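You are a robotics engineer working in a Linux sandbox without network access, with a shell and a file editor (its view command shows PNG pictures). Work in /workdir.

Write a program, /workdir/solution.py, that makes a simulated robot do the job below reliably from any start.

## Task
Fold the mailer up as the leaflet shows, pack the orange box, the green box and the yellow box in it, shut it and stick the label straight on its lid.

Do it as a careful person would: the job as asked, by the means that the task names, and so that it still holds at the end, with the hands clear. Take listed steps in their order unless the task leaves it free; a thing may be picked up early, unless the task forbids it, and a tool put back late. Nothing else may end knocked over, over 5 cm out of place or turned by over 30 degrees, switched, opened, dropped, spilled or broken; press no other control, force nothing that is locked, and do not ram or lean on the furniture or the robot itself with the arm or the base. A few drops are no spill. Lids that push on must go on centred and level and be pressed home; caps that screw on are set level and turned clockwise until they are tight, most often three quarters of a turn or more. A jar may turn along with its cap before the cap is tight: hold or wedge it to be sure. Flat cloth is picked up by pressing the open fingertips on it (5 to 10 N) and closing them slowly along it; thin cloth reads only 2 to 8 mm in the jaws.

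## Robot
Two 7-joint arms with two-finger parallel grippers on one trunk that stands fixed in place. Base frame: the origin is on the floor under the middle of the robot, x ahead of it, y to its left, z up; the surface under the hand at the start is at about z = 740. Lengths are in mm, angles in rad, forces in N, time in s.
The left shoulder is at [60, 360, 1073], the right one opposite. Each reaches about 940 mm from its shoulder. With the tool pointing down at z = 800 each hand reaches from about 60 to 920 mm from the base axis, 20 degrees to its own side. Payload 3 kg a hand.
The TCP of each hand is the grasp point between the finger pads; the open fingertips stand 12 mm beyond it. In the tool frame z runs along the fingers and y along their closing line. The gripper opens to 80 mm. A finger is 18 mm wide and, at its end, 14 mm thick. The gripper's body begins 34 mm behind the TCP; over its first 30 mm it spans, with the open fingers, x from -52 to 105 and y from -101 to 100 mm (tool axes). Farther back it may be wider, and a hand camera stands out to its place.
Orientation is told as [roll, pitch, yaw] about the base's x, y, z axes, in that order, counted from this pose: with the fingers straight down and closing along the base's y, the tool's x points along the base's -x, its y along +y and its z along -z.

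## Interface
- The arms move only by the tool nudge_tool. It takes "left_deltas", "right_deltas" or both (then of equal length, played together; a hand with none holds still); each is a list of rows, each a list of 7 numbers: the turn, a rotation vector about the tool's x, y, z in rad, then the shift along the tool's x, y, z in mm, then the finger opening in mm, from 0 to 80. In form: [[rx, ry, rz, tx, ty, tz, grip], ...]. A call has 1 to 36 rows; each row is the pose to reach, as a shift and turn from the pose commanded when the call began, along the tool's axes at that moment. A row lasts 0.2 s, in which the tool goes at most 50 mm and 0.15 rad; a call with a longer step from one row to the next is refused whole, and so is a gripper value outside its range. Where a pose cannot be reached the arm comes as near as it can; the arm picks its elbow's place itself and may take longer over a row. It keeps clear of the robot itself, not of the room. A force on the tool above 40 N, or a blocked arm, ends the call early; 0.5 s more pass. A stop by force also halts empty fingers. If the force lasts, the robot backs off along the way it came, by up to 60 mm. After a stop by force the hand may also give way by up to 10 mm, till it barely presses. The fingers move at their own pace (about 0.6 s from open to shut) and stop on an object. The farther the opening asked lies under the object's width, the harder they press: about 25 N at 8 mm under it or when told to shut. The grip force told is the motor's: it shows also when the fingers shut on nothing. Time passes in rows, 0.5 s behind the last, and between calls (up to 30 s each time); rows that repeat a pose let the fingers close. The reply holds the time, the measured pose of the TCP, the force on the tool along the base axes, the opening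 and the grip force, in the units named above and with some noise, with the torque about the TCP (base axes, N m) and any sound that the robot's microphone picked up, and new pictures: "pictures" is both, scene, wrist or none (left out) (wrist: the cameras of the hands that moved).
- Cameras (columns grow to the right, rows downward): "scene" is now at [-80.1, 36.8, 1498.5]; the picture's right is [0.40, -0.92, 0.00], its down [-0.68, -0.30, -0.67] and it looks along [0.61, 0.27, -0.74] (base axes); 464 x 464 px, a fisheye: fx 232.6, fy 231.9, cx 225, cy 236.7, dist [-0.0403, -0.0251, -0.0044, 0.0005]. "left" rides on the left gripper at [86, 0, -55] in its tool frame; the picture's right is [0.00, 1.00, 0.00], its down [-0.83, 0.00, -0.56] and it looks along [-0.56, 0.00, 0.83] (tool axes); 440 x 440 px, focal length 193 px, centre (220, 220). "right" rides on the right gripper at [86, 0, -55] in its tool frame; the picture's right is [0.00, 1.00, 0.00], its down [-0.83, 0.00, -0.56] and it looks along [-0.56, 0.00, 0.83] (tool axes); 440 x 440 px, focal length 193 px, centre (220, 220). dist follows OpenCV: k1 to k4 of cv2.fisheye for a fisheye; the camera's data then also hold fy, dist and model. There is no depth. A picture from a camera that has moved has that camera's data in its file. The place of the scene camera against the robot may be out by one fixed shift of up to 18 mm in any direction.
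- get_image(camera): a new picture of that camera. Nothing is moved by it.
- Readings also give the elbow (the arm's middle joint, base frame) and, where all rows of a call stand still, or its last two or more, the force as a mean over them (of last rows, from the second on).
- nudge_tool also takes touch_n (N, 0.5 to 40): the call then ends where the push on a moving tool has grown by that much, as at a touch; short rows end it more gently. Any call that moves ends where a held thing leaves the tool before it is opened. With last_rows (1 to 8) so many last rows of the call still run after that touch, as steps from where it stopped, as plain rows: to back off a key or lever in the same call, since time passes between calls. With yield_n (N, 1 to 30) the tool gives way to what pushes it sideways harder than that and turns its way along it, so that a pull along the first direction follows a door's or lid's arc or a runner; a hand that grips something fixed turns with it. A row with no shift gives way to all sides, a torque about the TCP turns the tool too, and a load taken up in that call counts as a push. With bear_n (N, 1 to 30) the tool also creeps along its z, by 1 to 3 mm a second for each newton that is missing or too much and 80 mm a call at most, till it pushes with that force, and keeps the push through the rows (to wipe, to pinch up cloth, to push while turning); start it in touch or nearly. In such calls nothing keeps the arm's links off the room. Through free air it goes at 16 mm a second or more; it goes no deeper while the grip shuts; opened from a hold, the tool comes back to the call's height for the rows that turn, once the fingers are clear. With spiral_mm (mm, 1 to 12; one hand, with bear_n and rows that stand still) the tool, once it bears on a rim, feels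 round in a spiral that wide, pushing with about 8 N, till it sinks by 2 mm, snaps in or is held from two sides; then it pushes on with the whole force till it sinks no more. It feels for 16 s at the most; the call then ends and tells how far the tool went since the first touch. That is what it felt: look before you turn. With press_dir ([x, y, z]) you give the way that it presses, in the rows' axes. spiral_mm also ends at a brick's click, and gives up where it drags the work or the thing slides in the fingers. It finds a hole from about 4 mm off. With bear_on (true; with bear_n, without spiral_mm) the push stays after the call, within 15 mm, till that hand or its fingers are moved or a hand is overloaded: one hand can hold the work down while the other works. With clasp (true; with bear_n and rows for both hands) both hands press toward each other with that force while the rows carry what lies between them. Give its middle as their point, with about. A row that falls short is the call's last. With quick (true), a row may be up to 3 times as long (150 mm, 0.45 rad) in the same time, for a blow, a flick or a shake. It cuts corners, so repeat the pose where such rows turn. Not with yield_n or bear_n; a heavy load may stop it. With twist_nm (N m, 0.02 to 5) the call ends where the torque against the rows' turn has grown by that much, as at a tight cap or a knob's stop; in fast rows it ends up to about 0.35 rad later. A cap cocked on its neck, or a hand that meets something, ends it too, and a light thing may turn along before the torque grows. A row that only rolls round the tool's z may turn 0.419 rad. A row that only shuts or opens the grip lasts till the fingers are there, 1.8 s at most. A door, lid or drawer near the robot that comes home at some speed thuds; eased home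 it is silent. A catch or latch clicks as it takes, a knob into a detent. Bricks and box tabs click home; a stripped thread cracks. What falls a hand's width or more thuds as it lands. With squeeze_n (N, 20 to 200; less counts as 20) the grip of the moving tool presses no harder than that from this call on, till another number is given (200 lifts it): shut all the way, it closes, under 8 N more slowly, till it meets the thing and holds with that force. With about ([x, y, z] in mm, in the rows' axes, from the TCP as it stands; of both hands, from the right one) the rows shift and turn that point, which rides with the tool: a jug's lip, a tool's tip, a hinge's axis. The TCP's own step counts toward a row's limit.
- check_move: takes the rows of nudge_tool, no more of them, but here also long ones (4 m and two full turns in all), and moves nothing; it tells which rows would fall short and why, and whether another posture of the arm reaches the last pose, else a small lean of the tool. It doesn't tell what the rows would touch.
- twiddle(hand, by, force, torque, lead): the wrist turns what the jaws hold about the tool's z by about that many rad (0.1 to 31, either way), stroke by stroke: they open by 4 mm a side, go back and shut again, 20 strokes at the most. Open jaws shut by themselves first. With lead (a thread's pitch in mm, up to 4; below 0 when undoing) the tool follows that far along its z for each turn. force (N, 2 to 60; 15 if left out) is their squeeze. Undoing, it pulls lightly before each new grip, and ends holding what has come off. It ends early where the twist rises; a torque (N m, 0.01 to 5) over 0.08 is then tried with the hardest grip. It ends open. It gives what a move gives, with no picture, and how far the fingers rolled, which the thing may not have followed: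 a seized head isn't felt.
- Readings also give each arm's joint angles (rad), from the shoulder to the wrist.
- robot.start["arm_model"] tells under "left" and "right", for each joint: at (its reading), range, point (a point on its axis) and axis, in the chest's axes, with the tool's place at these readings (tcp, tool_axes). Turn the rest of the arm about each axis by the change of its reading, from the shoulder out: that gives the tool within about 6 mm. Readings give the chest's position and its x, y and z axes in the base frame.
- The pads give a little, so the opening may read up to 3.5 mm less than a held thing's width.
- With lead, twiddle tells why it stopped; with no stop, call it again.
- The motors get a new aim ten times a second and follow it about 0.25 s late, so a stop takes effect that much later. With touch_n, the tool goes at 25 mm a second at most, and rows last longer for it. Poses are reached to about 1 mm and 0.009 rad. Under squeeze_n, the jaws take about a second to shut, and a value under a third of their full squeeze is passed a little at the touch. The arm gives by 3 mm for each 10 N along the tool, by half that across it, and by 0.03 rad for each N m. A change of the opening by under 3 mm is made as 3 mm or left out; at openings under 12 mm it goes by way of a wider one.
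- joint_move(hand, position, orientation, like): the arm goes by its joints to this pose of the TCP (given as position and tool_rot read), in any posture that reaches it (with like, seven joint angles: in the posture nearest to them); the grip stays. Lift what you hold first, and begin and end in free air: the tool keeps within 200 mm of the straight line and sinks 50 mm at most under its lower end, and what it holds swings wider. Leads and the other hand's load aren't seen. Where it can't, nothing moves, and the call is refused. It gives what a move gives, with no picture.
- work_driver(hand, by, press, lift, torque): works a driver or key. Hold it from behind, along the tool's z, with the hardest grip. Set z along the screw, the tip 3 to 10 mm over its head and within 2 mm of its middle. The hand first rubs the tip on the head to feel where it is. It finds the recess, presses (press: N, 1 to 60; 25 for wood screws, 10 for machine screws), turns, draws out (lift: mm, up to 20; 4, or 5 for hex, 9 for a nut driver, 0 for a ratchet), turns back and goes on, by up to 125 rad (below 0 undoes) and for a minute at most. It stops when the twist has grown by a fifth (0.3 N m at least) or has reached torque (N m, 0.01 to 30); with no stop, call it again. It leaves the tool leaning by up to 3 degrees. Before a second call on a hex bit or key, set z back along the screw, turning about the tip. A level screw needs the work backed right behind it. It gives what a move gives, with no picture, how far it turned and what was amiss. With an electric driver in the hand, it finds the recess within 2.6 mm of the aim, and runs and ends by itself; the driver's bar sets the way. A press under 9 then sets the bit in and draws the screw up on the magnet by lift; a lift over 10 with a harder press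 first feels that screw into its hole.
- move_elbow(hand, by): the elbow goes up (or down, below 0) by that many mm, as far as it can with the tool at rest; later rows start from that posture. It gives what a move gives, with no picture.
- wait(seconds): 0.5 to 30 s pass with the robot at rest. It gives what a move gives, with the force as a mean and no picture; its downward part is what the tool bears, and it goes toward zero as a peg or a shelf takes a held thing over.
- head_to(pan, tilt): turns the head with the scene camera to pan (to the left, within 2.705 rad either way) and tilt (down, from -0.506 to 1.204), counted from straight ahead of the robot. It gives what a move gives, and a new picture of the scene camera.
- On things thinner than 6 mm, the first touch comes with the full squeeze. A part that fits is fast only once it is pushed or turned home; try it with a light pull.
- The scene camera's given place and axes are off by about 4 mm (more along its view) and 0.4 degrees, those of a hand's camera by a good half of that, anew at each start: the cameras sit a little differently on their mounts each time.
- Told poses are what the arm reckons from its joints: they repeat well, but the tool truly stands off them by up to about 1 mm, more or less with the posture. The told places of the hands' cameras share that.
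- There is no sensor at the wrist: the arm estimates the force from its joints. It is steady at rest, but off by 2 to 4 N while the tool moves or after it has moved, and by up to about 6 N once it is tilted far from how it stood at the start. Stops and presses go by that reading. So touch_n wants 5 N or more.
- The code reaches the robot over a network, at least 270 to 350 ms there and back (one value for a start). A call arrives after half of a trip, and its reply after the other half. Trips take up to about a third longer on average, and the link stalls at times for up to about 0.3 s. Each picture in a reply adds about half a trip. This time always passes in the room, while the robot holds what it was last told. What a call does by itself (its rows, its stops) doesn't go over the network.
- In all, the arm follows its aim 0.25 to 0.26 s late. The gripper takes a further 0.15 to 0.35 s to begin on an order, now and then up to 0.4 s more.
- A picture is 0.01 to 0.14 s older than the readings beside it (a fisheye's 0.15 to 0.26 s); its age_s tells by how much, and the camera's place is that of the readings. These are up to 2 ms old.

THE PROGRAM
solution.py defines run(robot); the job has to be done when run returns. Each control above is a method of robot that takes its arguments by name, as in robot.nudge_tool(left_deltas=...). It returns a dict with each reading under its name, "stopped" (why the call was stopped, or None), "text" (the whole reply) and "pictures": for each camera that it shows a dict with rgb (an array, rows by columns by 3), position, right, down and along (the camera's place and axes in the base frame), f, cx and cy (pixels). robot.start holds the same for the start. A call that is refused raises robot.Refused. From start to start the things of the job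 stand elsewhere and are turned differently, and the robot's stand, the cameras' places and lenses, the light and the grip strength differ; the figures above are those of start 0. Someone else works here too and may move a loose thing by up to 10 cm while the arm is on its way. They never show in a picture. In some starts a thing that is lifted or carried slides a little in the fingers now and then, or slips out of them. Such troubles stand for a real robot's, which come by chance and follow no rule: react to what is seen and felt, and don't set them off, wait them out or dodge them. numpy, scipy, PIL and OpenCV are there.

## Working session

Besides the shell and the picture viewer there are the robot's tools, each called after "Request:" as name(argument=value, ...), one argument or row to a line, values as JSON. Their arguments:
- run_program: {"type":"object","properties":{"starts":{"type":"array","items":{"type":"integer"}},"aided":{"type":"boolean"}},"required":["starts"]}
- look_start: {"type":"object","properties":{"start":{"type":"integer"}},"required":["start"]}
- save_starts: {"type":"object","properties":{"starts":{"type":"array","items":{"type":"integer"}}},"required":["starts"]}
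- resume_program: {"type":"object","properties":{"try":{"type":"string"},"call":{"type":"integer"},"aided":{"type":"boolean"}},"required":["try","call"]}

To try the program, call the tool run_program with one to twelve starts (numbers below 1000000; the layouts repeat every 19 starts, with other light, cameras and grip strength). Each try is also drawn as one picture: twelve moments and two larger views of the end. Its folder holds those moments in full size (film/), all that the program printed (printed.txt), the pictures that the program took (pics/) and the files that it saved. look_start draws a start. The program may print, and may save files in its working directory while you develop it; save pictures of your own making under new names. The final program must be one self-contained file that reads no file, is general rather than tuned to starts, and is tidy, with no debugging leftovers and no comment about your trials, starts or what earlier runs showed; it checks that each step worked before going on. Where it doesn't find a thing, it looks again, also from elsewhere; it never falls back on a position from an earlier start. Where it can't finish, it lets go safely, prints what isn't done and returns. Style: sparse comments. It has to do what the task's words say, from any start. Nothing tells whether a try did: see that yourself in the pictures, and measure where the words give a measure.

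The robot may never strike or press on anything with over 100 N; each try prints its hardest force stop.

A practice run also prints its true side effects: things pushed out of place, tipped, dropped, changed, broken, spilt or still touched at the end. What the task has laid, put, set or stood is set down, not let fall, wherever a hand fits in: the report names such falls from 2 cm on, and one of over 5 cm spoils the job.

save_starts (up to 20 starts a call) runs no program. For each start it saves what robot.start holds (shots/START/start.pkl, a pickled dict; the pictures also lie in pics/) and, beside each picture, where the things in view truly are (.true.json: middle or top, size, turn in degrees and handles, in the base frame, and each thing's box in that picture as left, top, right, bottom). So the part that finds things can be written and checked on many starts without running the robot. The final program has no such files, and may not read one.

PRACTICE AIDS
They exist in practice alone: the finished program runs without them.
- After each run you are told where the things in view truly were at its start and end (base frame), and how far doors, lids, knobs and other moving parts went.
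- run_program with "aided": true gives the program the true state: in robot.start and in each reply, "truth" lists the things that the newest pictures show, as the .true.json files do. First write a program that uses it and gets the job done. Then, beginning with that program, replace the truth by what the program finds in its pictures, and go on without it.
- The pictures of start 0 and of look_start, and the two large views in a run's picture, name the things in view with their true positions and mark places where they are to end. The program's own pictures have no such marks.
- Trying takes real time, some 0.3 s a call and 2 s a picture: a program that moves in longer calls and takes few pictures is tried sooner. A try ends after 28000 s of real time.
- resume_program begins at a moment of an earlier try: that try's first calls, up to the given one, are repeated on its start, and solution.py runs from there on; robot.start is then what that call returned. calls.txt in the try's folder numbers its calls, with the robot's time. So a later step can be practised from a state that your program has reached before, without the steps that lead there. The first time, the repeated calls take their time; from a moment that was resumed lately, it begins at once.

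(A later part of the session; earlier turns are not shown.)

```bash
cd /workdir && sed -n 1,420p src/e_job.py
```

```text
# ---- The job ----

def flipped(room):
    return [(x0, x1, -y1, -y0, lowest) for x0, x1, y0, y1, lowest in room]


# What a step needs free round the mailer: rectangles (x0, x1, y0, y1) and how low it reaches in them.
FLAPS = [(-63, 63, -249, 249, 0), (-135, 135, -152, 152, 0)]
BLANK = FLAPS + [(135, 250, -151, 151, 0), (250, 322, -85, 85, 0)]
HOLDING = [(-12, 12, 245, 312, 14), (-100, 105, 175, 245, 30)]
CLASPING = [(187, 228, 150, 185, 0), (105, 310, 125, 238, 30)]
LIFTING = [(95, 300, -212, -100, 14), (172, 222, -295, -100, 3), (50, 310, -345, -90, 30), (170, 235, -390, -345, 30)]
SWEEPING = [(-160, 140, 125, 210, 6), (-140, 72, 210, 292, 6), (-220, 155, 160, 315, 30), (-140, 80, 315, 342, 30)]
ROLLING = [(-22, 22, 245, 280, 0), (-100, 105, 225, 298, 30), (-15, 15, 298, 380, 30)]
PINNING = [(-65, 65, 0, 102, 0), (-145, 65, 100, 225, 30), (-75, -10, 225, 298, 30)]
ROOM = {'front': BLANK,
        'wing': BLANK + CLASPING + flipped(CLASPING),
        'back': BLANK + HOLDING + LIFTING,
        'right ears': FLAPS + HOLDING + flipped(SWEEPING),
        'left ears': FLAPS + flipped(HOLDING) + SWEEPING,
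        'left wall': FLAPS[:1] + flipped(HOLDING) + ROLLING,
        'right wall': [(-63, 63, -249, 225, 0)] + flipped(ROLLING),
        'pack': [(-100, 160, -170, 105, 0)],
        'lid': PINNING + flipped(PINNING)}
SKIM = 1.0
PEELING = patch(-195, -35, -112, 20, -70)
# Each box: its place in the mailer, the hand's sideways tilt there, and the grip's distance from its middle and slant.
SLOTS = {'orange': ((-17, -41, 39.5), 16, 25, 10), 'green': ((-14, 43, 37), -16, 18, 10), 'yellow': ((-12, 1, 43.5), 0, 16, 22)}


def clearance(room, pose, obstacles, offsets=np.zeros((1, 3))):
    """The least gap between rectangles round a pose and the obstacles as high as they, for each shift of the pose."""
    points = local(obstacles - offsets[:, None], dict(pose, z=TABLE))
    least = np.full(len(offsets), 1000.0)
    for x0, x1, y0, y1, lowest in room:
        dx = np.maximum(x0 - points[..., 0], points[..., 0] - x1)
        dy = np.maximum(y0 - points[..., 1], points[..., 1] - y1)
        gaps = np.where((dx > 0) & (dy > 0), np.hypot(dx, dy), np.maximum(dx, dy))
        least = np.minimum(least, np.where(points[..., 2] > lowest - 3, gaps, 1000).min(1))
    return least


def distance(a, b):
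    """How far two poses lie apart, a degree counting as 2 mm; half turns do not count."""
    return np.hypot(a['x'] - b['x'], a['y'] - b['y']) + 2 * abs((a['yaw'] - b['yaw'] + 90) % 180 - 90)


def at_rim(side, x, crease, length, angle, bite):
    """The fingertip at the rim of a flap that has risen by an angle about a crease at that y."""
    axes = hand(90 * side, 90 * side, np.interp(angle, [8, 50], [0, 20]))
    radius = length - bite
    y, z = crease + radius * cos(angle) + 1.5 * sin(angle), 1.5 + radius * sin(angle) - 1.5 * cos(angle)
    return at(axes, (x, side * y, z), 0, (-9, 0, 12))


def behind_lid(angle, out=0):
    """The right fingertips on the lid's outside, just beyond the back wall, which has risen by an angle."""
    stations = [18, 30, 45, 60, 105, 125, 150]
    lean = np.interp(angle, stations, [-80, -78, -75, -72, -70, -62, -58])
    tilt = np.interp(angle, stations, [60, 65, 70, 72, 72, 62, 55])
    radius = np.interp(angle, stations, [118, 108, 100, 95, 95, 88, 85])
    axes, normal = hand(lean + 180, lean, tilt), np.array([sin(angle), 0, -cos(angle)])
    point = np.array([61.5 + radius * cos(angle), -76 - out, 1.5 + radius * sin(angle)]) + 1.5 * normal
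    return against(axes, point, 0, normal, 3)


def knee(lid):
    """The crease of the tuck flap for an angle of the lid."""
    return np.array([62.2 - 119.5 * sin(lid), 0, 74.5 + 119.5 * cos(lid)])


def nip(point, grip=0, tilt=45, lift=0):
    """One corner of the pads at a point, the hand reaching along x; lift shifts it toward the upper jaw."""
    across = np.array([cos(tilt), 0, sin(tilt)])
    return at(turn(across, 40) @ hand(90, 180, tilt), point + lift * across, grip, (-9, 0, 12))


class Job:
    def __init__(self, robot):
        self.robot, self.arms = robot, Arms(robot)
        self.cameras = {name: Camera(name, picture) for name, picture in robot.start['pictures'].items()}
        self.mailer = dict(dict.fromkeys(list(PANELS)[1:], 0.0), x=500.0, y=0.0, z=TABLE, yaw=0.0)
        self.table = self.board = self.label = None
        self.views = []
        self.boxes = {}

    # -- Moving --

    def both(self, paths, frame=None, **options):
        paths = {side: [placed(waypoint, frame or self.mailer) for waypoint in path] for side, path in paths.items()}
        return self.arms.move(paths, **options)

    def go(self, side, *path, **options):
        return self.both({side: path}, **options)

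    def fly(self, paths, **options):
        """A move that ends in free air."""
        reply = self.both(paths, **options)
        self.arms.settle(paths)
        return reply

    def here(self, side, frame=None):
        point, axes, grip = self.arms.aim[side]
        frame = frame or self.mailer
        return local(point, frame), turn(UP, -frame['yaw']) @ axes, grip

    def lifted(self, side, height, frame=None):
        waypoint = self.here(side, frame)
        return shifted(waypoint, max(0, height - waypoint[0][2]) * UP)

    def aside(self, side):
        return [tcp(hand(90 * side, 90 * side, 12), (20, 370 * side, 280), 80)]

    def press(self, side, axes, point, grip, depth, start):
        """Comes down on a point from a waypoint above it and pushes with about 2.5 N for each mm of depth."""
        self.fly({side: [start, against(axes, point + 25 * UP, grip), against(axes, point + 4 * UP, grip)]})
        self.go(side, against(axes, point - depth * UP, grip), step=1.6)

    def hold_flap(self, side):
        axes = hand(90 * side, 90 * side, 20)
        self.press(side, axes, np.array([0, 190 * side, 3]), 80, 10, tcp(axes, (0, 230 * side, 150), 80))

    def hold_wall(self):
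        axes = hand(180, 90, 40)
        self.press(1, axes, np.array([-10, 110.5, 67]), 0, 10, against(axes, (-10, 180, 150)))

    def pin(self, side):
        """Holds the mailer down with a hand that lies low, out of the lid's way."""
        axes = hand(-90 * side, 90 * side, 75)
        self.press(side, axes, np.array([-43, 95.5 * side, 76.5]), 0, 9, against(axes, (-43, 170 * side, 150)))

    def let_go(self, side):
        """Takes a holding hand up and outward."""
        waypoint = self.here(side)
        self.fly({side: [shifted(waypoint, (0, 3 * side, 70)), shifted(waypoint, (0, 80 * side, 130))]})

    def skim(self, waypoints):
        """Lowers fingertips till they all but touch the table."""
        self.fly({side: [shifted(waypoint, 12 * UP), shifted(waypoint, 4 * UP)] for side, waypoint in waypoints.items()})
        self.both({side: [waypoint] for side, waypoint in waypoints.items()}, step=1)
        if any(self.arms.pose(side)[0][2] - self.arms.aim[side][0][2] > 1.7 for side in waypoints):
            raise Trouble('a finger came down on something')

    def withdraw(self):
        """Lets go of whatever the hands touch and draws them out along their fingers."""
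        for side in HANDS:
            self.arms.settle()
            point, axes, grip = self.here(side)
            if self.arms.width(side) > grip + 1.5:
                grip = min(80, self.arms.width(side) + 14)
            out = point - 90 * axes[:, 2] + 8 * UP
            if point[2] < 255:
                try:
                    self.go(side, *[(point, axes, grip)] * 3, (out, axes, grip), step=10)
                except Trouble:
                    continue

    # -- Looking --

    def seen(self, reply):
        return [View(self.cameras[name], picture, reply.get(name + '_width')) for name, picture in reply['pictures'].items()]

    def peek(self, paths, pictures='wrist', **options):
        return self.seen(self.fly({side: [*path, path[-1]] for side, path in paths.items()}, pictures=pictures, **options))

    def overview(self, camera=90, tilt=12, x=20, y=204, z=264):
        frame = dict(self.mailer, yaw=0.0)
        paths = {side: [self.lifted(side, 200, frame), tcp(hand(camera * side, 90 * side, tilt), (x, y * side, z), 80)]
                 for side in HANDS}
        self.views = self.peek(paths, 'both', frame=frame)
        for side in HANDS:
            self.arms.raise_elbow(side)
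        return self.views

    def look(self, expected=()):
        """Finds the mailer again, and the angles of the creases that were to move."""
        guess, moved = {**self.mailer, **dict(expected)}, list(expected)
        for viewpoint in ({}, dict(x=-50, y=250, z=330), dict(x=70, y=250, z=330)):
            views = self.overview(**viewpoint)
            found = find_mailer(views, guess, moved) or find_mailer(views, guess, moved, (250, 350))
            if found:
                self.mailer = found
                return
            moved = list(PANELS)[1:]
        raise Trouble('the mailer cannot be made out')

    def survey(self):
        """Finds everything; the flat blank, seen from three sides, also shows how the cameras sit."""
        self.robot.head_to(pan=0.0, tilt=0.9)
        self.look()
        views = self.views + self.overview(180, 0, 30, 180, 230) + self.overview(-125, 0, 60, 200, 240)
        self.mailer = fit(views, 'warm', mailer_bodies, self.mailer, dict(x=20, y=20, yaw=5), (6, 4, 3, 2, 2, 1.5), True)
        for viewpoint in (dict(x=-40, y=330, z=330), dict(x=120, y=330, z=330), None):
            self.table = self.table or find_table(views, self.mailer)
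            if self.table:
                self.board = self.board or find_board(views, self.table)
                self.label = self.label or find_feeder(views, self.table)
            if self.board and self.label:
                self.boxes = {name: None for name in BOXES}
                return
            if viewpoint:
                views = views + self.overview(180, 0, **viewpoint)
        raise Trouble('the table edge, the board or the label cannot be found')

    # -- Room to work --

    def obstacles(self):
        things = [place(ring(65, 140, 8), self.board), place(ring(60, 59, 0) + (26, 0, 0), self.label),
                  place(ring(57, 38), self.label)]
        if self.boxes:
            things.append(place(ring(42, 108, 24), self.board))
        return np.vstack(things)

    def gaps(self, room, pose, offsets=np.zeros((1, 3))):
        """How much room a step has at a pose; being too near the robot or the table's edge counts as a lack of it."""
        obstacles = np.vstack([self.obstacles(), place(PEELING, self.label)]) if room == 'lid' else self.obstacles()
        centres = offsets + (pose['x'], pose['y'], 0)
        gaps = np.minimum(clearance(ROOM[room], pose, obstacles, offsets), local(centres, self.table)[:, 0] - 60)
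        return gaps if room == 'front' else np.minimum(gaps, (centres[:, 0] - 385) / 4)

    def best_place(self, rooms, depths):
        """A pose square to the table that is free for the first of the rooms, and for as many more as can be."""
        offsets = block(depths, np.arange(-200, 251, 5), [0]) @ turn(UP, self.table['yaw']).T
        gaps = np.array([self.gaps(room, self.table, offsets) for room in rooms])
        centres = offsets + (self.table['x'], self.table['y'], 0)
        worth = 20 * np.minimum(gaps[0], 14) + 10 * np.cumprod(gaps >= 10, 0).sum(0) + 0.2 * np.minimum(gaps[0], 30)
        worth -= 0.02 * abs(centres[:, 1]) + 0.02 * abs(centres[:, 0] - 490)
        x, y, _ = centres[worth.argmax()]
        return dict(self.table, x=x, y=y), gaps[0, worth.argmax()]

    def slide(self, start, goal):
        count = int(max(np.hypot(goal['x'] - start['x'], goal['y'] - start['y']) / 8, abs(goal['yaw'] - start['yaw']) / 2)) + 1
        return [{key: start[key] + (goal[key] - start[key]) * (i + 1) / count for key in goal} for i in range(count)]

    def make_room(self, rooms):
        """Drags the mailer by its front wall if the next step would come too near the other things."""
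        goal, gap = self.best_place(rooms, np.arange(75, 256, 10))
        if self.gaps(rooms[0], self.mailer)[0] > min(8, gap - 3) and abs(self.mailer['yaw'] - goal['yaw']) < 8:
            return

        def jaws(z, grip, front=90):
            return tcp(hand(90), (-61.5 - 58 * cos(front), 35, z), grip)

        front = min(self.mailer['front'], 90)
        self.fly({1: [jaws(250, 36, front), jaws(100, 36, front)], -1: self.aside(-1)})
        self.go(1, jaws(60, 36, front), jaws(60, 36, (front + 90) / 2), *[jaws(60, 0)] * 4, step=10)
        self.arms.move({1: [placed(jaws(60, 0), pose) for pose in self.slide(self.mailer, goal)]})
        self.mailer.update(goal)
        self.fly({1: [jaws(60, 30)] * 3 + [jaws(110, 30), jaws(250, 30)]}, step=25)
        self.look()

    # -- Folding --

    def square_up(self, rooms):
        """Cages the flat blank between two fingers and lays it square, its front wall over the table's edge."""
        goal = self.best_place(rooms, [100])[0]

        def post(side, gap, z):
            axes = hand(90 * side, -90, 20 if side > 0 else 0)
            return at(axes, (-side * (76.3 + gap), side * (152 + gap), z), 0, (-9, 0, 12))

        for height in (110, 50, 50, 50, 50):
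            before = self.mailer
            views = self.peek({side: [post(side, 10, height)] for side in HANDS}, 'both')
            self.mailer = find_mailer([view for view in views if view.camera.name != 'scene'], before)
            if not self.mailer:
                self.mailer = before
                raise Trouble('the blank has moved')
            if height < 100 and distance(before, self.mailer) < 3:
                break
        self.skim({side: post(side, 10, SKIM) for side in HANDS})
        posts = {side: post(side, 0.5, SKIM) for side in HANDS}
        self.both({side: [posts[side]] for side in HANDS}, step=2.5)
        poses = self.slide(self.mailer, goal)
        self.arms.move({side: [placed(posts[side], pose) for pose in poses + [goal] * 2] for side in HANDS})
        self.mailer.update(goal)
        self.fly({side: [post(side, 4, 1), post(side, 6, 10), post(side, 6, 100)] for side in HANDS})

    def raise_front(self):
        """Hooks the front wall from below at the table's edge and bends it well past upright."""
        # So near the body only the farther arm has room to bend.
        side = 1 if self.mailer['y'] < 30 else -1
        hook, y = hand(180, 180, 20), np.clip(-side * self.mailer['y'] - 90, -55, 60)

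        def holder(z, x=33, out=0):
            return against(hand(180, 0, 40), (x, side * (y - 105 - out), z), 80)

        def finger(x, z):
            return at(hook, (x, side * y, z), 0, (-9, 0, 12))

        def under(angle):
            radius = np.interp(angle, [25, 50, 70, 90], [70.5, 71, 71, 60])
            rim = finger(-61.5 - radius * cos(angle) - 1.5 * sin(angle), 1.5 + radius * sin(angle) - 1.5 * cos(angle))
            return shifted(rim, hook[:, 2] * np.interp(angle, [70, 90], [13, 0]))

        self.both({side: [tcp(hand(), (-60, side * y, 170)), finger(-145, 50)], -side: [holder(170, 33, 60), holder(80)]})
        self.fly({side: [finger(-145, -13)], -side: [holder(7)]})
        self.both({side: [finger(-131, -13)], -side: [holder(-3), holder(-6.5, 30)]}, step=1.6)
        self.go(side, *map(under, [*range(0, 140, 5), *range(140, 157, 2)]))
        self.arms.wait(8)
        self.fly({side: [*map(under, range(150, 69, -10)), finger(-105, 80), tcp(hand(), (-110, side * y, 150))]})
        self.fly({-side: [holder(120)]})

    def raise_wing(self):
        """Clasps the lid by its wings and lifts the right one by friction, which gives a finger room beneath it."""
        def rim(side, angle, bite, by=0):
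            if side > 0:
                return shifted(against(hand(-115), (205, 150 - bite, 0), 0, heading(90)), by)
            return shifted(at_rim(side, 205, 87.5, 62.5, angle, bite), by)

        self.both({side: [rim(side, 0, -30, 150 * UP)] for side in HANDS})
        self.skim({side: rim(side, 0, -8, SKIM * UP) for side in HANDS})
        self.both({side: [rim(side, 0, bite, SKIM * UP) for bite in (0, 4, 4)] for side in HANDS}, step=2)
        self.go(-1, *[rim(-1, angle, np.interp(angle, [30, 70], [4, 2])) for angle in range(3, 61, 3)])
        self.fly({-1: [rim(-1, angle, -4, -3 * UP) for angle in range(54, 15, -8)] + [rim(-1, 20, -15), rim(-1, 20, -15, 100 * UP)],
                  1: [rim(1, 0, bite, SKIM * UP) for bite in (2, 0, -2, -2, -2, -10)] + [rim(1, 0, -10, 130 * UP)]})

    def lift_back(self):
        """Lifts lid and back wall by the raised wing until they no longer lie flat."""
        def under(angle, y=-103, up=0):
            point = (75.5 + 121 * cos(angle) - 12 * sin(angle), y, 2.3 + 121 * sin(angle) + 12 * cos(angle) + up)
            return at(hand(90, -90, 50), point, 0, (9, 0, 12))

        def holder(z):
            return tcp(hand(), (-28, 20, z), 80)

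        self.both({1: [holder(200)], -1: [under(0, -190, 150), under(0, -165, 80)]})
        self.fly({1: [holder(19)], -1: [under(0, -152, 2)]})
        self.both({1: [holder(6)], -1: [under(0, -134)]}, step=1.8)
        self.go(-1, under(0, -130, 10), under(0, -120, 30), under(4), step=5)
        self.go(-1, *map(under, range(8, 113, 4)))
        self.fly({-1: [under(angle, np.interp(angle, [32, 72], [-122, -103])) for angle in range(104, 31, -8)]})
        # The finger stays under the wing while the hold is changed, or the blank would tip onto its lid.
        self.fly({1: [holder(30), holder(150)]})
        self.hold_flap(1)
        self.fly({-1: [under(24, -122), under(24, -190)]})

    def raise_back(self):
        """Pushes the back wall well past upright with a finger behind the lid."""
        if self.mailer['back'] < 20:
            self.lift_back()
        else:
            self.go(-1, shifted(behind_lid(18, 130), 130 * UP))
            self.hold_flap(1)
        self.fly({-1: [behind_lid(18, 110)]})
        self.go(-1, *map(behind_lid, [18, *range(20, 125, 4), *range(127, 149, 3)]))
        self.arms.wait(20)
        self.fly({-1: [*map(behind_lid, range(140, 55, -8)), behind_lid(56, 140)]})
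        self.let_go(1)

    def push_wing(self, side, axes, y, start, end, dwell=0):
        """Pushes a wing of the standing lid along x."""
        away = (start, side * 230, 140)
        self.fly({side: [at(axes, (start, side * 230, 190)), at(axes, away), at(axes, (start, side * y, 137))]})
        self.go(side, *[at(axes, (end, side * y, 137))] * (1 + dwell), step=14)
        self.fly({side: [at(axes, (start, side * (y + 5), 137)), at(axes, away)]})

    def fold_ears(self, side):
        """Sweeps both ears inward one by one, then bends them together past square."""
        def jaws(x, y, grip, z=20, skew=0):
            return at(hand((-90 - skew) * side, (90 - skew) * side, 50), (x, side * y, z), grip, (9, 0, 12))

        self.hold_flap(-side)
        if self.mailer['back'] > 76:
            # With the back wall leaning out a little, its ear swings clear of the side flap.
            self.push_wing(-1, hand(90, -90, 70), 118, 0, 78)
        self.fly({side: [jaws(20, 230, 80, 150), jaws(20, 220, 80, 90)]})
        self.go(side, jaws(56, 175, 80), jaws(56, 134, 80), step=20)
        # The skew keeps the palm off the end of the front ear.
        self.go(side, jaws(20, 134, 80), jaws(0, 132, 80), jaws(2, 122, 56, 20, 6), *[jaws(3, 105, 44, 20, 12)] * 2, step=8)
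        self.go(side, jaws(3, 135, 44, 20, 12), jaws(0, 185, 44), jaws(-125, 185, 0), jaws(-125, 134, 0), step=20)
        self.go(side, jaws(-70, 136, 0), jaws(-50, 130, 0), jaws(-36, 116, 0), jaws(-32, 99, 0), step=8)
        self.go(side, jaws(-32, 160, 0), jaws(2, 160, 48), jaws(2, 150, 48), step=20)
        self.go(side, jaws(2, 120, 48), jaws(3, 108, 44), step=8)
        self.go(side, jaws(3, 95, 48), jaws(3, 86, 57), jaws(3, 81, 65), jaws(3, 76, 76), step=3)
        for x in (-1, 7):
            self.go(side, jaws(x, 76, 76), step=2)
            self.arms.wait(5)
        self.fly({side: [jaws(0, 130, 50, 30), jaws(0, 200, 50, 80)]}, step=15)
        self.let_go(-side)

    def stand_walls(self):
        """Nudges the front and back wall upright."""
        axes = hand(-90, 90, 60)
        self.hold_flap(-1)
        self.fly({1: [at(axes, (-110, 200, 150)), at(axes, (-110, 170, 70))]})
        self.go(1, *[at(axes, (x, y, 55)) for x, y in ((-110, 80), (-78, 80), (-75, 80), (-95, 80))], at(axes, (-95, 200, 90)), step=15)
        self.push_wing(1, axes, 135, 95 + 135 * cos(self.mailer['back']) / sin(self.mailer['back']), 66)
        self.let_go(-1)

    def flatten_wing(self):
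        """Bends the right wing back out of the right wall's way."""
        self.hold_wall()
        self.push_wing(-1, hand(90, -90, 70), 120, 10, 88, 5)
        self.let_go(1)

    def fold_wall(self, side):
        if side > 0:
            self.hold_flap(-1)
        else:
            self.hold_wall()
        x = -5 if side > 0 else -25
        self.roll_wall(side, x)
        self.latch_wall(side, x)
        self.let_go(-side)

    def roll_wall(self, side, x):
        """Lifts the flap's end by friction and rolls it up over the ears until the jaws straddle it."""
        def rim(angle, bite, by=0):
            return shifted(at_rim(side, 0, 176, 72, angle, bite), by)

        def behind(outer, fold, radius, tilt, grip, camera=180, share=1.0):
            inner = outer + fold
            y = 98.5 + 73 * cos(outer) + 6.8 * cos(outer + fold / 2) + radius * cos(inner) + 1.5 * sin(inner)
            z = 1.5 + 73 * sin(outer) + 6.8 * sin(outer + fold / 2) + radius * sin(inner) - 1.5 * cos(inner)
            axes = hand(180 - side * (180 - camera), 90 * side, tilt)
            corners = fingertips(grip) @ axes.T
            foremost = np.average(corners, 0, np.exp(-side * corners[:, 1] / 1.5))
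```

```bash
cd /workdir && sed -n 420,720p src/e_job.py
```

```text
            foremost = np.average(corners, 0, np.exp(-side * corners[:, 1] / 1.5))
            return np.array([x * share, side * y, z]) - foremost * (0, 1, 1), axes, grip

        def straddle(z, tilt, grip):
            return at(hand(180, 90 * side, tilt), (x, side * 101, z), grip, (0, side * grip / 2, 12))

        self.go(side, rim(0, -8, 130 * UP))
        self.skim({side: rim(0, -8, SKIM * UP)})
        self.go(side, *[rim(0, bite, SKIM * UP) for bite in (2, 6, 6)], step=1.3)
        self.go(side, *[rim(angle, np.interp(angle, [20, 60], [6, 3])) for angle in range(3, 61, 3)])
        # Pushing low down, the finger's upward drag raises the outer wall rather than bending the inner one on.
        self.go(side, behind(3, 80, 50, 20, 0, 90, 0), behind(3, 84, 50, 24, 0, 90, 0), behind(3, 85, 36, 24, 0, 90, 0),
                behind(12, 82, 38, 22, 0, 100, 0.3), behind(22, 82, 42, 22, 0, 140, 0.7), behind(32, 82, 45, 28, 0), step=6)
        self.go(side, behind(40, 82, 45, 35, 70), behind(50, 82, 45, 42, 70), behind(60, 84, 45, 44, 70), step=6)
        self.go(side, behind(72, 86, 45, 38, 70), behind(72, 86, 45, 38, 42), behind(80, 88, 45, 30, 42),
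                behind(88, 90, 45, 22, 42), step=6)
        self.go(side, straddle(50, 10, 42), straddle(35, 0, 42), step=4)
        self.go(side, *[straddle(35, 0, grip) for grip in (36, 30, 24)], step=3)

    def latch_wall(self, side, x):
        """Squeezes the double wall and rocks the palm on its top until the tabs click into the floor."""
        def palm(z, tilt=0, grip=0):
            return at(hand(180, -90 * side, tilt), (x, side * 95, z - 20), grip, (0, 0, -14))

        self.go(side, *[palm(82)] * 4, step=2)
        if not 6 < self.arms.width(side) < 30:
            raise Trouble('the wall is not in the jaws')
        for _ in range(4):
            if self.arms.width(side) < 12:
                break
            self.go(side, *[palm(82, 6)] * 3, *[palm(82, -4)] * 3, palm(82), swing=0.045)
        reply = self.go(side, palm(70), step=1.6)
        for _ in range(30):
            if 'click' in reply['text']:
                break
            z = max(self.arms.pose(side)[0][2] - TABLE + 23.7, 65)
            reply = self.go(side, *[palm(z, 8)] * 3, *[palm(z, -3)] * 2, swing=0.045)
        else:
            raise Trouble('the tabs did not click')
        self.go(side, palm(76), step=2, swing=0.045)
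        self.arms.settle([side])
        self.fly({side: [(*self.here(side)[:2], 36)] * 3 + [palm(140, 0, 36)]}, step=20)

    # -- Packing --

    def choose_grip(self, name):
        """The box's frame turned so that the hand comes from the end with most room, and the opening to use."""
        box, (_, _, back, _), width = self.boxes[name], SLOTS[name], BOXES[name][1]
        others = [place(ring(*np.divide(BOXES[other], 2), 16, 4), pose) for other, pose in self.boxes.items() if pose and other != name]
        obstacles = np.vstack([*others, surface(mailer_bodies(self.mailer)), place(ring(80, 60), self.label)])
        choices = []
        for yaw in ((box['yaw'] + 40) % 180 - 40 + flip for flip in (0, -180, 180)):
            for spare in (16, 8):
                half = (width + spare) / 2
                room = [(-back - 14, -back + 10, -half - 17, half + 17, 5), (-back - 60, -back + 35, -104, 104, 45),
                        (-back - 135, -back, -18, 18, 30)]
                gap = clearance(room, dict(box, yaw=yaw), obstacles)[0]
                if -110 < yaw < 155:
                    choices.append((min(gap, 4) + spare / 10 - abs(yaw - 50) / 200, dict(box, yaw=yaw), 2 * half))
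        return max(choices, key=lambda choice: choice[0])[1:]

    def box_view(self, waypoint, frame):
        view, = self.peek({-1: [waypoint]}, frame=frame, step=30)
        view.clear *= 1 - cv2.dilate(view.cover(mailer_bodies(self.mailer)), np.ones((7, 7)))
        return view

    def find_boxes(self, name):
        """Looks down on the board for the boxes that are left, until the named one is seen."""
        frame = dict(self.board, yaw=(self.board['yaw'] + 40) % 180 - 40)
        for x, y in ((-10, 0), (-10, 90), (-10, -90), (-80, 0)):
            view = self.box_view(tcp(hand(), (x, y, 220), 80), frame)
            self.boxes = {other: find_box(view, other, self.board, self.board, (170, 245)) for other in self.boxes}
            if self.boxes[name]:
                return
        raise Trouble(f'the {name} box cannot be found')

    def pick(self, name):
        _, _, back, slant = SLOTS[name]
        self.go(1, *self.aside(1))
        self.find_boxes(name)

        def jaws(up, grip):
            return at(hand(180, 180, slant), (-back, 0, 7 + up), grip)

        for height in (80, 40, 40, 40, 40, 40):
            frame, opening = self.choose_grip(name)
            self.boxes[name] = find_box(self.box_view(jaws(height, opening), frame), name, frame, self.board)
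            if not self.boxes[name]:
                raise Trouble(f'the {name} box is not where it was')
            if height < 80 and distance(frame, self.boxes[name]) < 6:
                break
        frame, opening = self.choose_grip(name)
        self.go(-1, jaws(20, opening), jaws(0, opening), *[jaws(0, 0)] * 4, frame=frame, step=5)
        if abs(self.arms.width(-1) - BOXES[name][1] + 2) > 5:
            raise Trouble(f'the {name} box is not in the jaws')
        self.go(-1, jaws(120, 0), frame=frame, step=25, carrying=True)

    def pack(self, name):
        (x, y, z), tilt, _, _ = SLOTS[name]
        axes, opening = hand(180, 90, tilt), BOXES[name][1] + 7

        def way(grip):
            return [tcp(hand(), (-25, -170, 135), grip), tcp(axes, (x, 0.7 * y, 130), grip), tcp(axes, (x, 0.8 * y, z + 25), grip)]

        self.pick(name)
        self.go(-1, *way(0), step=30, carrying=True)
        self.go(-1, tcp(axes, (x, y, z)), step=4, carrying=True)
        self.fly({-1: [tcp(axes, (x, y, z), opening)] * 4 + way(opening)[::-1]}, step=30)

    # -- Shutting --

    def fold_tuck(self):
        """Pinches the tuck flap from the side and rolls it forward."""
        def jaws(angle, y=-72, grip=0):
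            point = knee(0) + 52 * np.array([-sin(angle), 0, cos(angle)]) + (0, y, 0)
            return tcp(turn((0, 1, 0), -angle) @ hand(90, -90, 90), point, grip)

        self.pin(1)
        self.fly({-1: [jaws(0, -230, 70), jaws(0, -130, 70)]})
        self.go(-1, jaws(0, -72, 70), *[jaws(0)] * 4, step=20)
        self.go(-1, *map(jaws, [*range(5, 101, 5), 100, 100, 100, *range(95, 59, -5)]))
        self.fly({-1: [jaws(58, -72, 30)] * 3 + [jaws(58, -220, 30)]}, step=25)
        self.let_go(1)

    def fold_wing(self, side):
        """Brings a wing round with one finger and squeezes it against the lid."""
        def jaws(x, y, grip=60):
            return at(hand(-90 * side, 90 * side, 80), (x + grip / 2, side * y, 145), grip)

        def round_to(angle):
            radius = np.interp(angle, [0, 90, 150], [48, 46, 42])
            x = 66 - radius * sin(angle) + 1.5 * cos(angle) + np.interp(angle, [80, 100], [14, 0])
            return jaws(x, 87.5 + radius * cos(angle) + 1.5 * sin(angle), 60 if angle < 115 else 68 - x)

        self.pin(-side)
        self.fly({side: [jaws(106, 220), jaws(106, 135)]}, step=30)
        self.go(side, *map(round_to, range(0, 111, 10)))
        self.go(side, *map(round_to, range(115, 156, 5)), step=4)
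        self.arms.wait(4)
        self.fly({side: [*map(round_to, range(145, 114, -10)), jaws(24, 85), jaws(24, 130), jaws(24, 220)]}, step=15)
        self.let_go(-side)

    def shut_lid(self):
        """Straddles the crease of the tuck flap, carries the lid down with the flap bent in, and presses it home."""
        def jaws(x, z, grip):
            return at(hand(90), (x + grip / 2, 0, z), grip)

        def hug(lid, tuck, radius):
            angle = lid + tuck
            x, _, z = knee(lid) + [1.5 * cos(angle) - radius * sin(angle), 0, 1.5 * sin(angle) + radius * cos(angle)]
            rear = 62.2 + (1.5 - (z - 74.5) * sin(lid)) / cos(lid)
            return jaws(x, z, min(80, rear - x))

        def on_lid(lid, radius):
            return jaws(-17.8 - radius * sin(lid) + 1.5 * cos(lid), 74.5 + radius * cos(lid) + 1.5 * sin(lid), 80)

        self.go(1, tcp(hand(90), (20, 230, 300), 60))
        self.pin(-1)
        self.fly({1: [jaws(25, 290, 60), jaws(25, 255, 60)]})
        self.go(1, jaws(25, 232, 60), jaws(27, 215, 60), jaws(27, 195, 60), jaws(22, 180, 60), hug(0, 112, 48), step=5)
        self.go(1, *[hug(lid, 112, np.interp(lid, [20, 40, 61], [48, 44, 36])) for lid in range(3, 58, 3)])
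        self.go(1, *[hug(lid, np.interp(lid, [62, 70], [112, 106]), np.interp(lid, [58, 70], [37, 27])) for lid in range(58, 71, 2)])
        self.go(1, on_lid(68, 50), on_lid(66, 72), on_lid(67, 95), on_lid(80, 97), step=4)
        self.go(1, on_lid(88, 100), on_lid(92, 100), on_lid(92, 100), step=2)
        self.fly({1: [on_lid(70, 100), jaws(-100, 200, 80)]}, step=15)
        self.let_go(-1)

    # -- The label --

    def peel_label(self):
        self.go(-1, *self.aside(-1))
        for x, z in ((45, 110), (45, 70), (30, 90), (60, 90), (45, 70)):
            views = self.peek({1: [tcp(hand(), (x, 0, z), 80)]}, frame=self.label)
            before, found = self.label, find_label(views, self.label)
            self.label = found or find_feeder(views + self.overview(), self.table) or before
            if found and z < 100 and distance(before, found) < 3:
                break
        else:
            raise Trouble('the label cannot be made out')
        end, inward = np.array([-41.0, 0, 0]), np.array([sin(45), 0, -cos(45)])
        self.fly({1: [nip(end - 60 * inward + 80 * UP, 40), nip(end - 40 * inward, 40)]}, frame=self.label)
        self.go(1, nip(end, 40), *[nip(end + up * UP, grip) for grip, up in ((30, 0), (20, 0), (10, 1), (0, 3), (0, 4), (0, 4), (0, 4))],
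                frame=self.label, step=8)
        self.go(1, nip(end + (39, 0, 104)), frame=self.label, step=5, carrying=True)

    def stick_label(self):
        """Sets the hanging label's far edge on the lid, lays it down, and pins it while the jaws let go."""
        def corner(x, z, grip=0, tilt=45):
            return nip(np.array([x - 1, 0, z]), grip, tilt, grip / 2)

        def arc(angle):
            return corner(58.7 - 98 * cos(angle), 75 + 98 * sin(angle), 0, np.interp(angle, [10, 53], [52, 45]))

        presser = hand(-40, -40, 40)
        self.fly({1: [corner(0, 180)]}, step=12, carrying=True)
        self.go(1, corner(0, 170), corner(0, 154), step=3, carrying=True)
        self.go(1, *map(arc, range(51, 14, -3)))
        self.go(1, corner(-36.5, 92, 0, 52), step=2)
        self.go(-1, tcp(hand(-60, -60, 40), (60, -230, 200)))
        self.press(-1, presser, np.array([35, -10, 76.5]), 0, 2.5, against(presser, (100, -100, 150)))
        self.go(1, *[corner(-36.5, 92, grip, 52) for grip in (4, 8, 12, 12, 12)])
        self.go(1, corner(-45, 92, 12, 52), corner(-75, 86, 12, 52), step=2)
        self.fly({1: [corner(-110, 110, 12, 52), corner(-110, 200, 12, 52), *self.aside(1)]}, step=25)
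        self.fly({-1: [against(presser, (35, -10, 95)), at(hand(), (35, 0, 95))]}, step=20)
        # The lid's free end gives way by a few mm.
        for x, y, _ in block((42, 14, -14, -42), (-20, 20), [0]):
            self.go(-1, *[at(hand(), (x, y, z + 0.045 * x)) for z in (82, 77, 74.5, 72.5, 70.5, 70.5, 82)])

    def check_label(self):
        self.look()
        middle = dict(self.mailer, z=TABLE + 76.5)
        label = find_label([view for view in self.views if view.camera.name != 'scene'], middle)
        if not label or distance(label, middle) > 20:
            raise Trouble('the label is not seen straight on the lid')

    # -- The order of work --

    def attempt(self, step, rooms, angles=(), done=lambda: True):
        """Does a step and looks at what came of it, up to three times.

        angles gives, for each crease that moves, the angle it should come to rest at and by how much it may miss.
        """
        angles = dict(angles)
        for _ in range(3):
            trouble = None
            try:
                if rooms:
                    self.make_room(rooms)
                step()
            except Trouble as error:
                trouble = error
                self.withdraw()
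            self.look({crease: float(angle) for crease, (angle, _) in angles.items()})
            if not trouble and done() and all(abs(self.mailer[crease] - angle) <= slack for crease, (angle, slack) in angles.items()):
                return
        raise trouble or Trouble('it does not look as it should')

    def squared(self):
        depth = local((self.mailer['x'], self.mailer['y'], 0), self.table)[0]
        return 88 < depth < 110 and abs(self.mailer['yaw'] - self.table['yaw']) < 3

    def steps(self):
        rooms = list(ROOM)

        def step(action, room, angles=(), done=lambda: True):
            return lambda: self.attempt(action, rooms[rooms.index(room):] if room else [], angles, done)

        def ears(wall, angle):
            return {(wall + ' ear', side): (angle, 90) for side in HANDS}

        def inward(side):
            return {('front ear', side): (85, 25), ('back ear', side): (85, 25), 'front': (80, 20), 'back': (64, 25)}

        def double(side):
            return {('outer', side): (90, 6), ('top', side): (80, 40), ('inner', side): (100, 40),
                    ('front ear', side): (90, 25), ('back ear', side): (90, 25), 'front': (89, 8), 'back': (89, 8)}

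        def pack(name):
            self.attempt(lambda: self.pack(name), rooms[rooms.index('pack'):], (), lambda: packed(self.views, name, self.mailer))
            del self.boxes[name]

        return [
            ('find the things', self.survey),
            ('lay the blank square', step(lambda: self.square_up(rooms), None, (), self.squared)),
            ('raise the front wall', step(self.raise_front, None, {'front': (86, 8), **ears('front', -26)})),
            ('raise a wing', step(self.raise_wing, 'wing', {('wing', -1): (30, 13), ('wing', 1): (0, 15)})),
            ('raise the back wall', step(self.raise_back, 'back', {'back': (82, 7), 'lid': (0, 20), ('wing', -1): (33, 30),
                                                                  **ears('back', -4)})),
            ('fold in the right ears', step(lambda: self.fold_ears(-1), 'right ears', inward(-1))),
            ('fold in the left ears', step(lambda: self.fold_ears(1), 'left ears', inward(1))),
            ('stand the walls upright', step(self.stand_walls, 'left ears', {'front': (90, 6), 'back': (88, 5), ('wing', 1): (0, 20)})),
            ('fold and lock the left wall', step(lambda: self.fold_wall(1), 'left wall', double(1))),
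            ('flatten the right wing', step(self.flatten_wing, 'right wall', {('wing', -1): (-4, 14)})),
            ('fold and lock the right wall', step(lambda: self.fold_wall(-1), 'right wall', double(-1))),
            *[(f'pack the {name} box', lambda name=name: pack(name)) for name in BOXES],
            ('fold the tuck flap', step(self.fold_tuck, 'lid', {'tuck': (51, 14), 'lid': (0, 15)})),
            ('fold the right wing', step(lambda: self.fold_wing(-1), 'lid', {('wing', -1): (90, 7), 'lid': (0, 15)})),
            ('fold the left wing', step(lambda: self.fold_wing(1), 'lid', {('wing', 1): (90, 7), 'lid': (0, 15)})),
            ('shut the lid', step(self.shut_lid, 'lid', {'lid': (90, 4), 'back': (90, 5), 'tuck': (89, 20)})),
            ('peel the label', self.peel_label),
            ('stick the label on', self.stick_label),
            ('check the label', self.check_label)]


def run(robot):
    job = Job(robot)
    steps = job.steps()
    for i, (_, step) in enumerate(steps):
        try:
            step()
        except Trouble as trouble:
            job.withdraw()
            print(f'Stopped: {trouble}. Not done: ' + ', '.join(name for name, _ in steps[i:]) + '.')
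            return
    print('The mailer is folded, packed, shut and labelled.')
```

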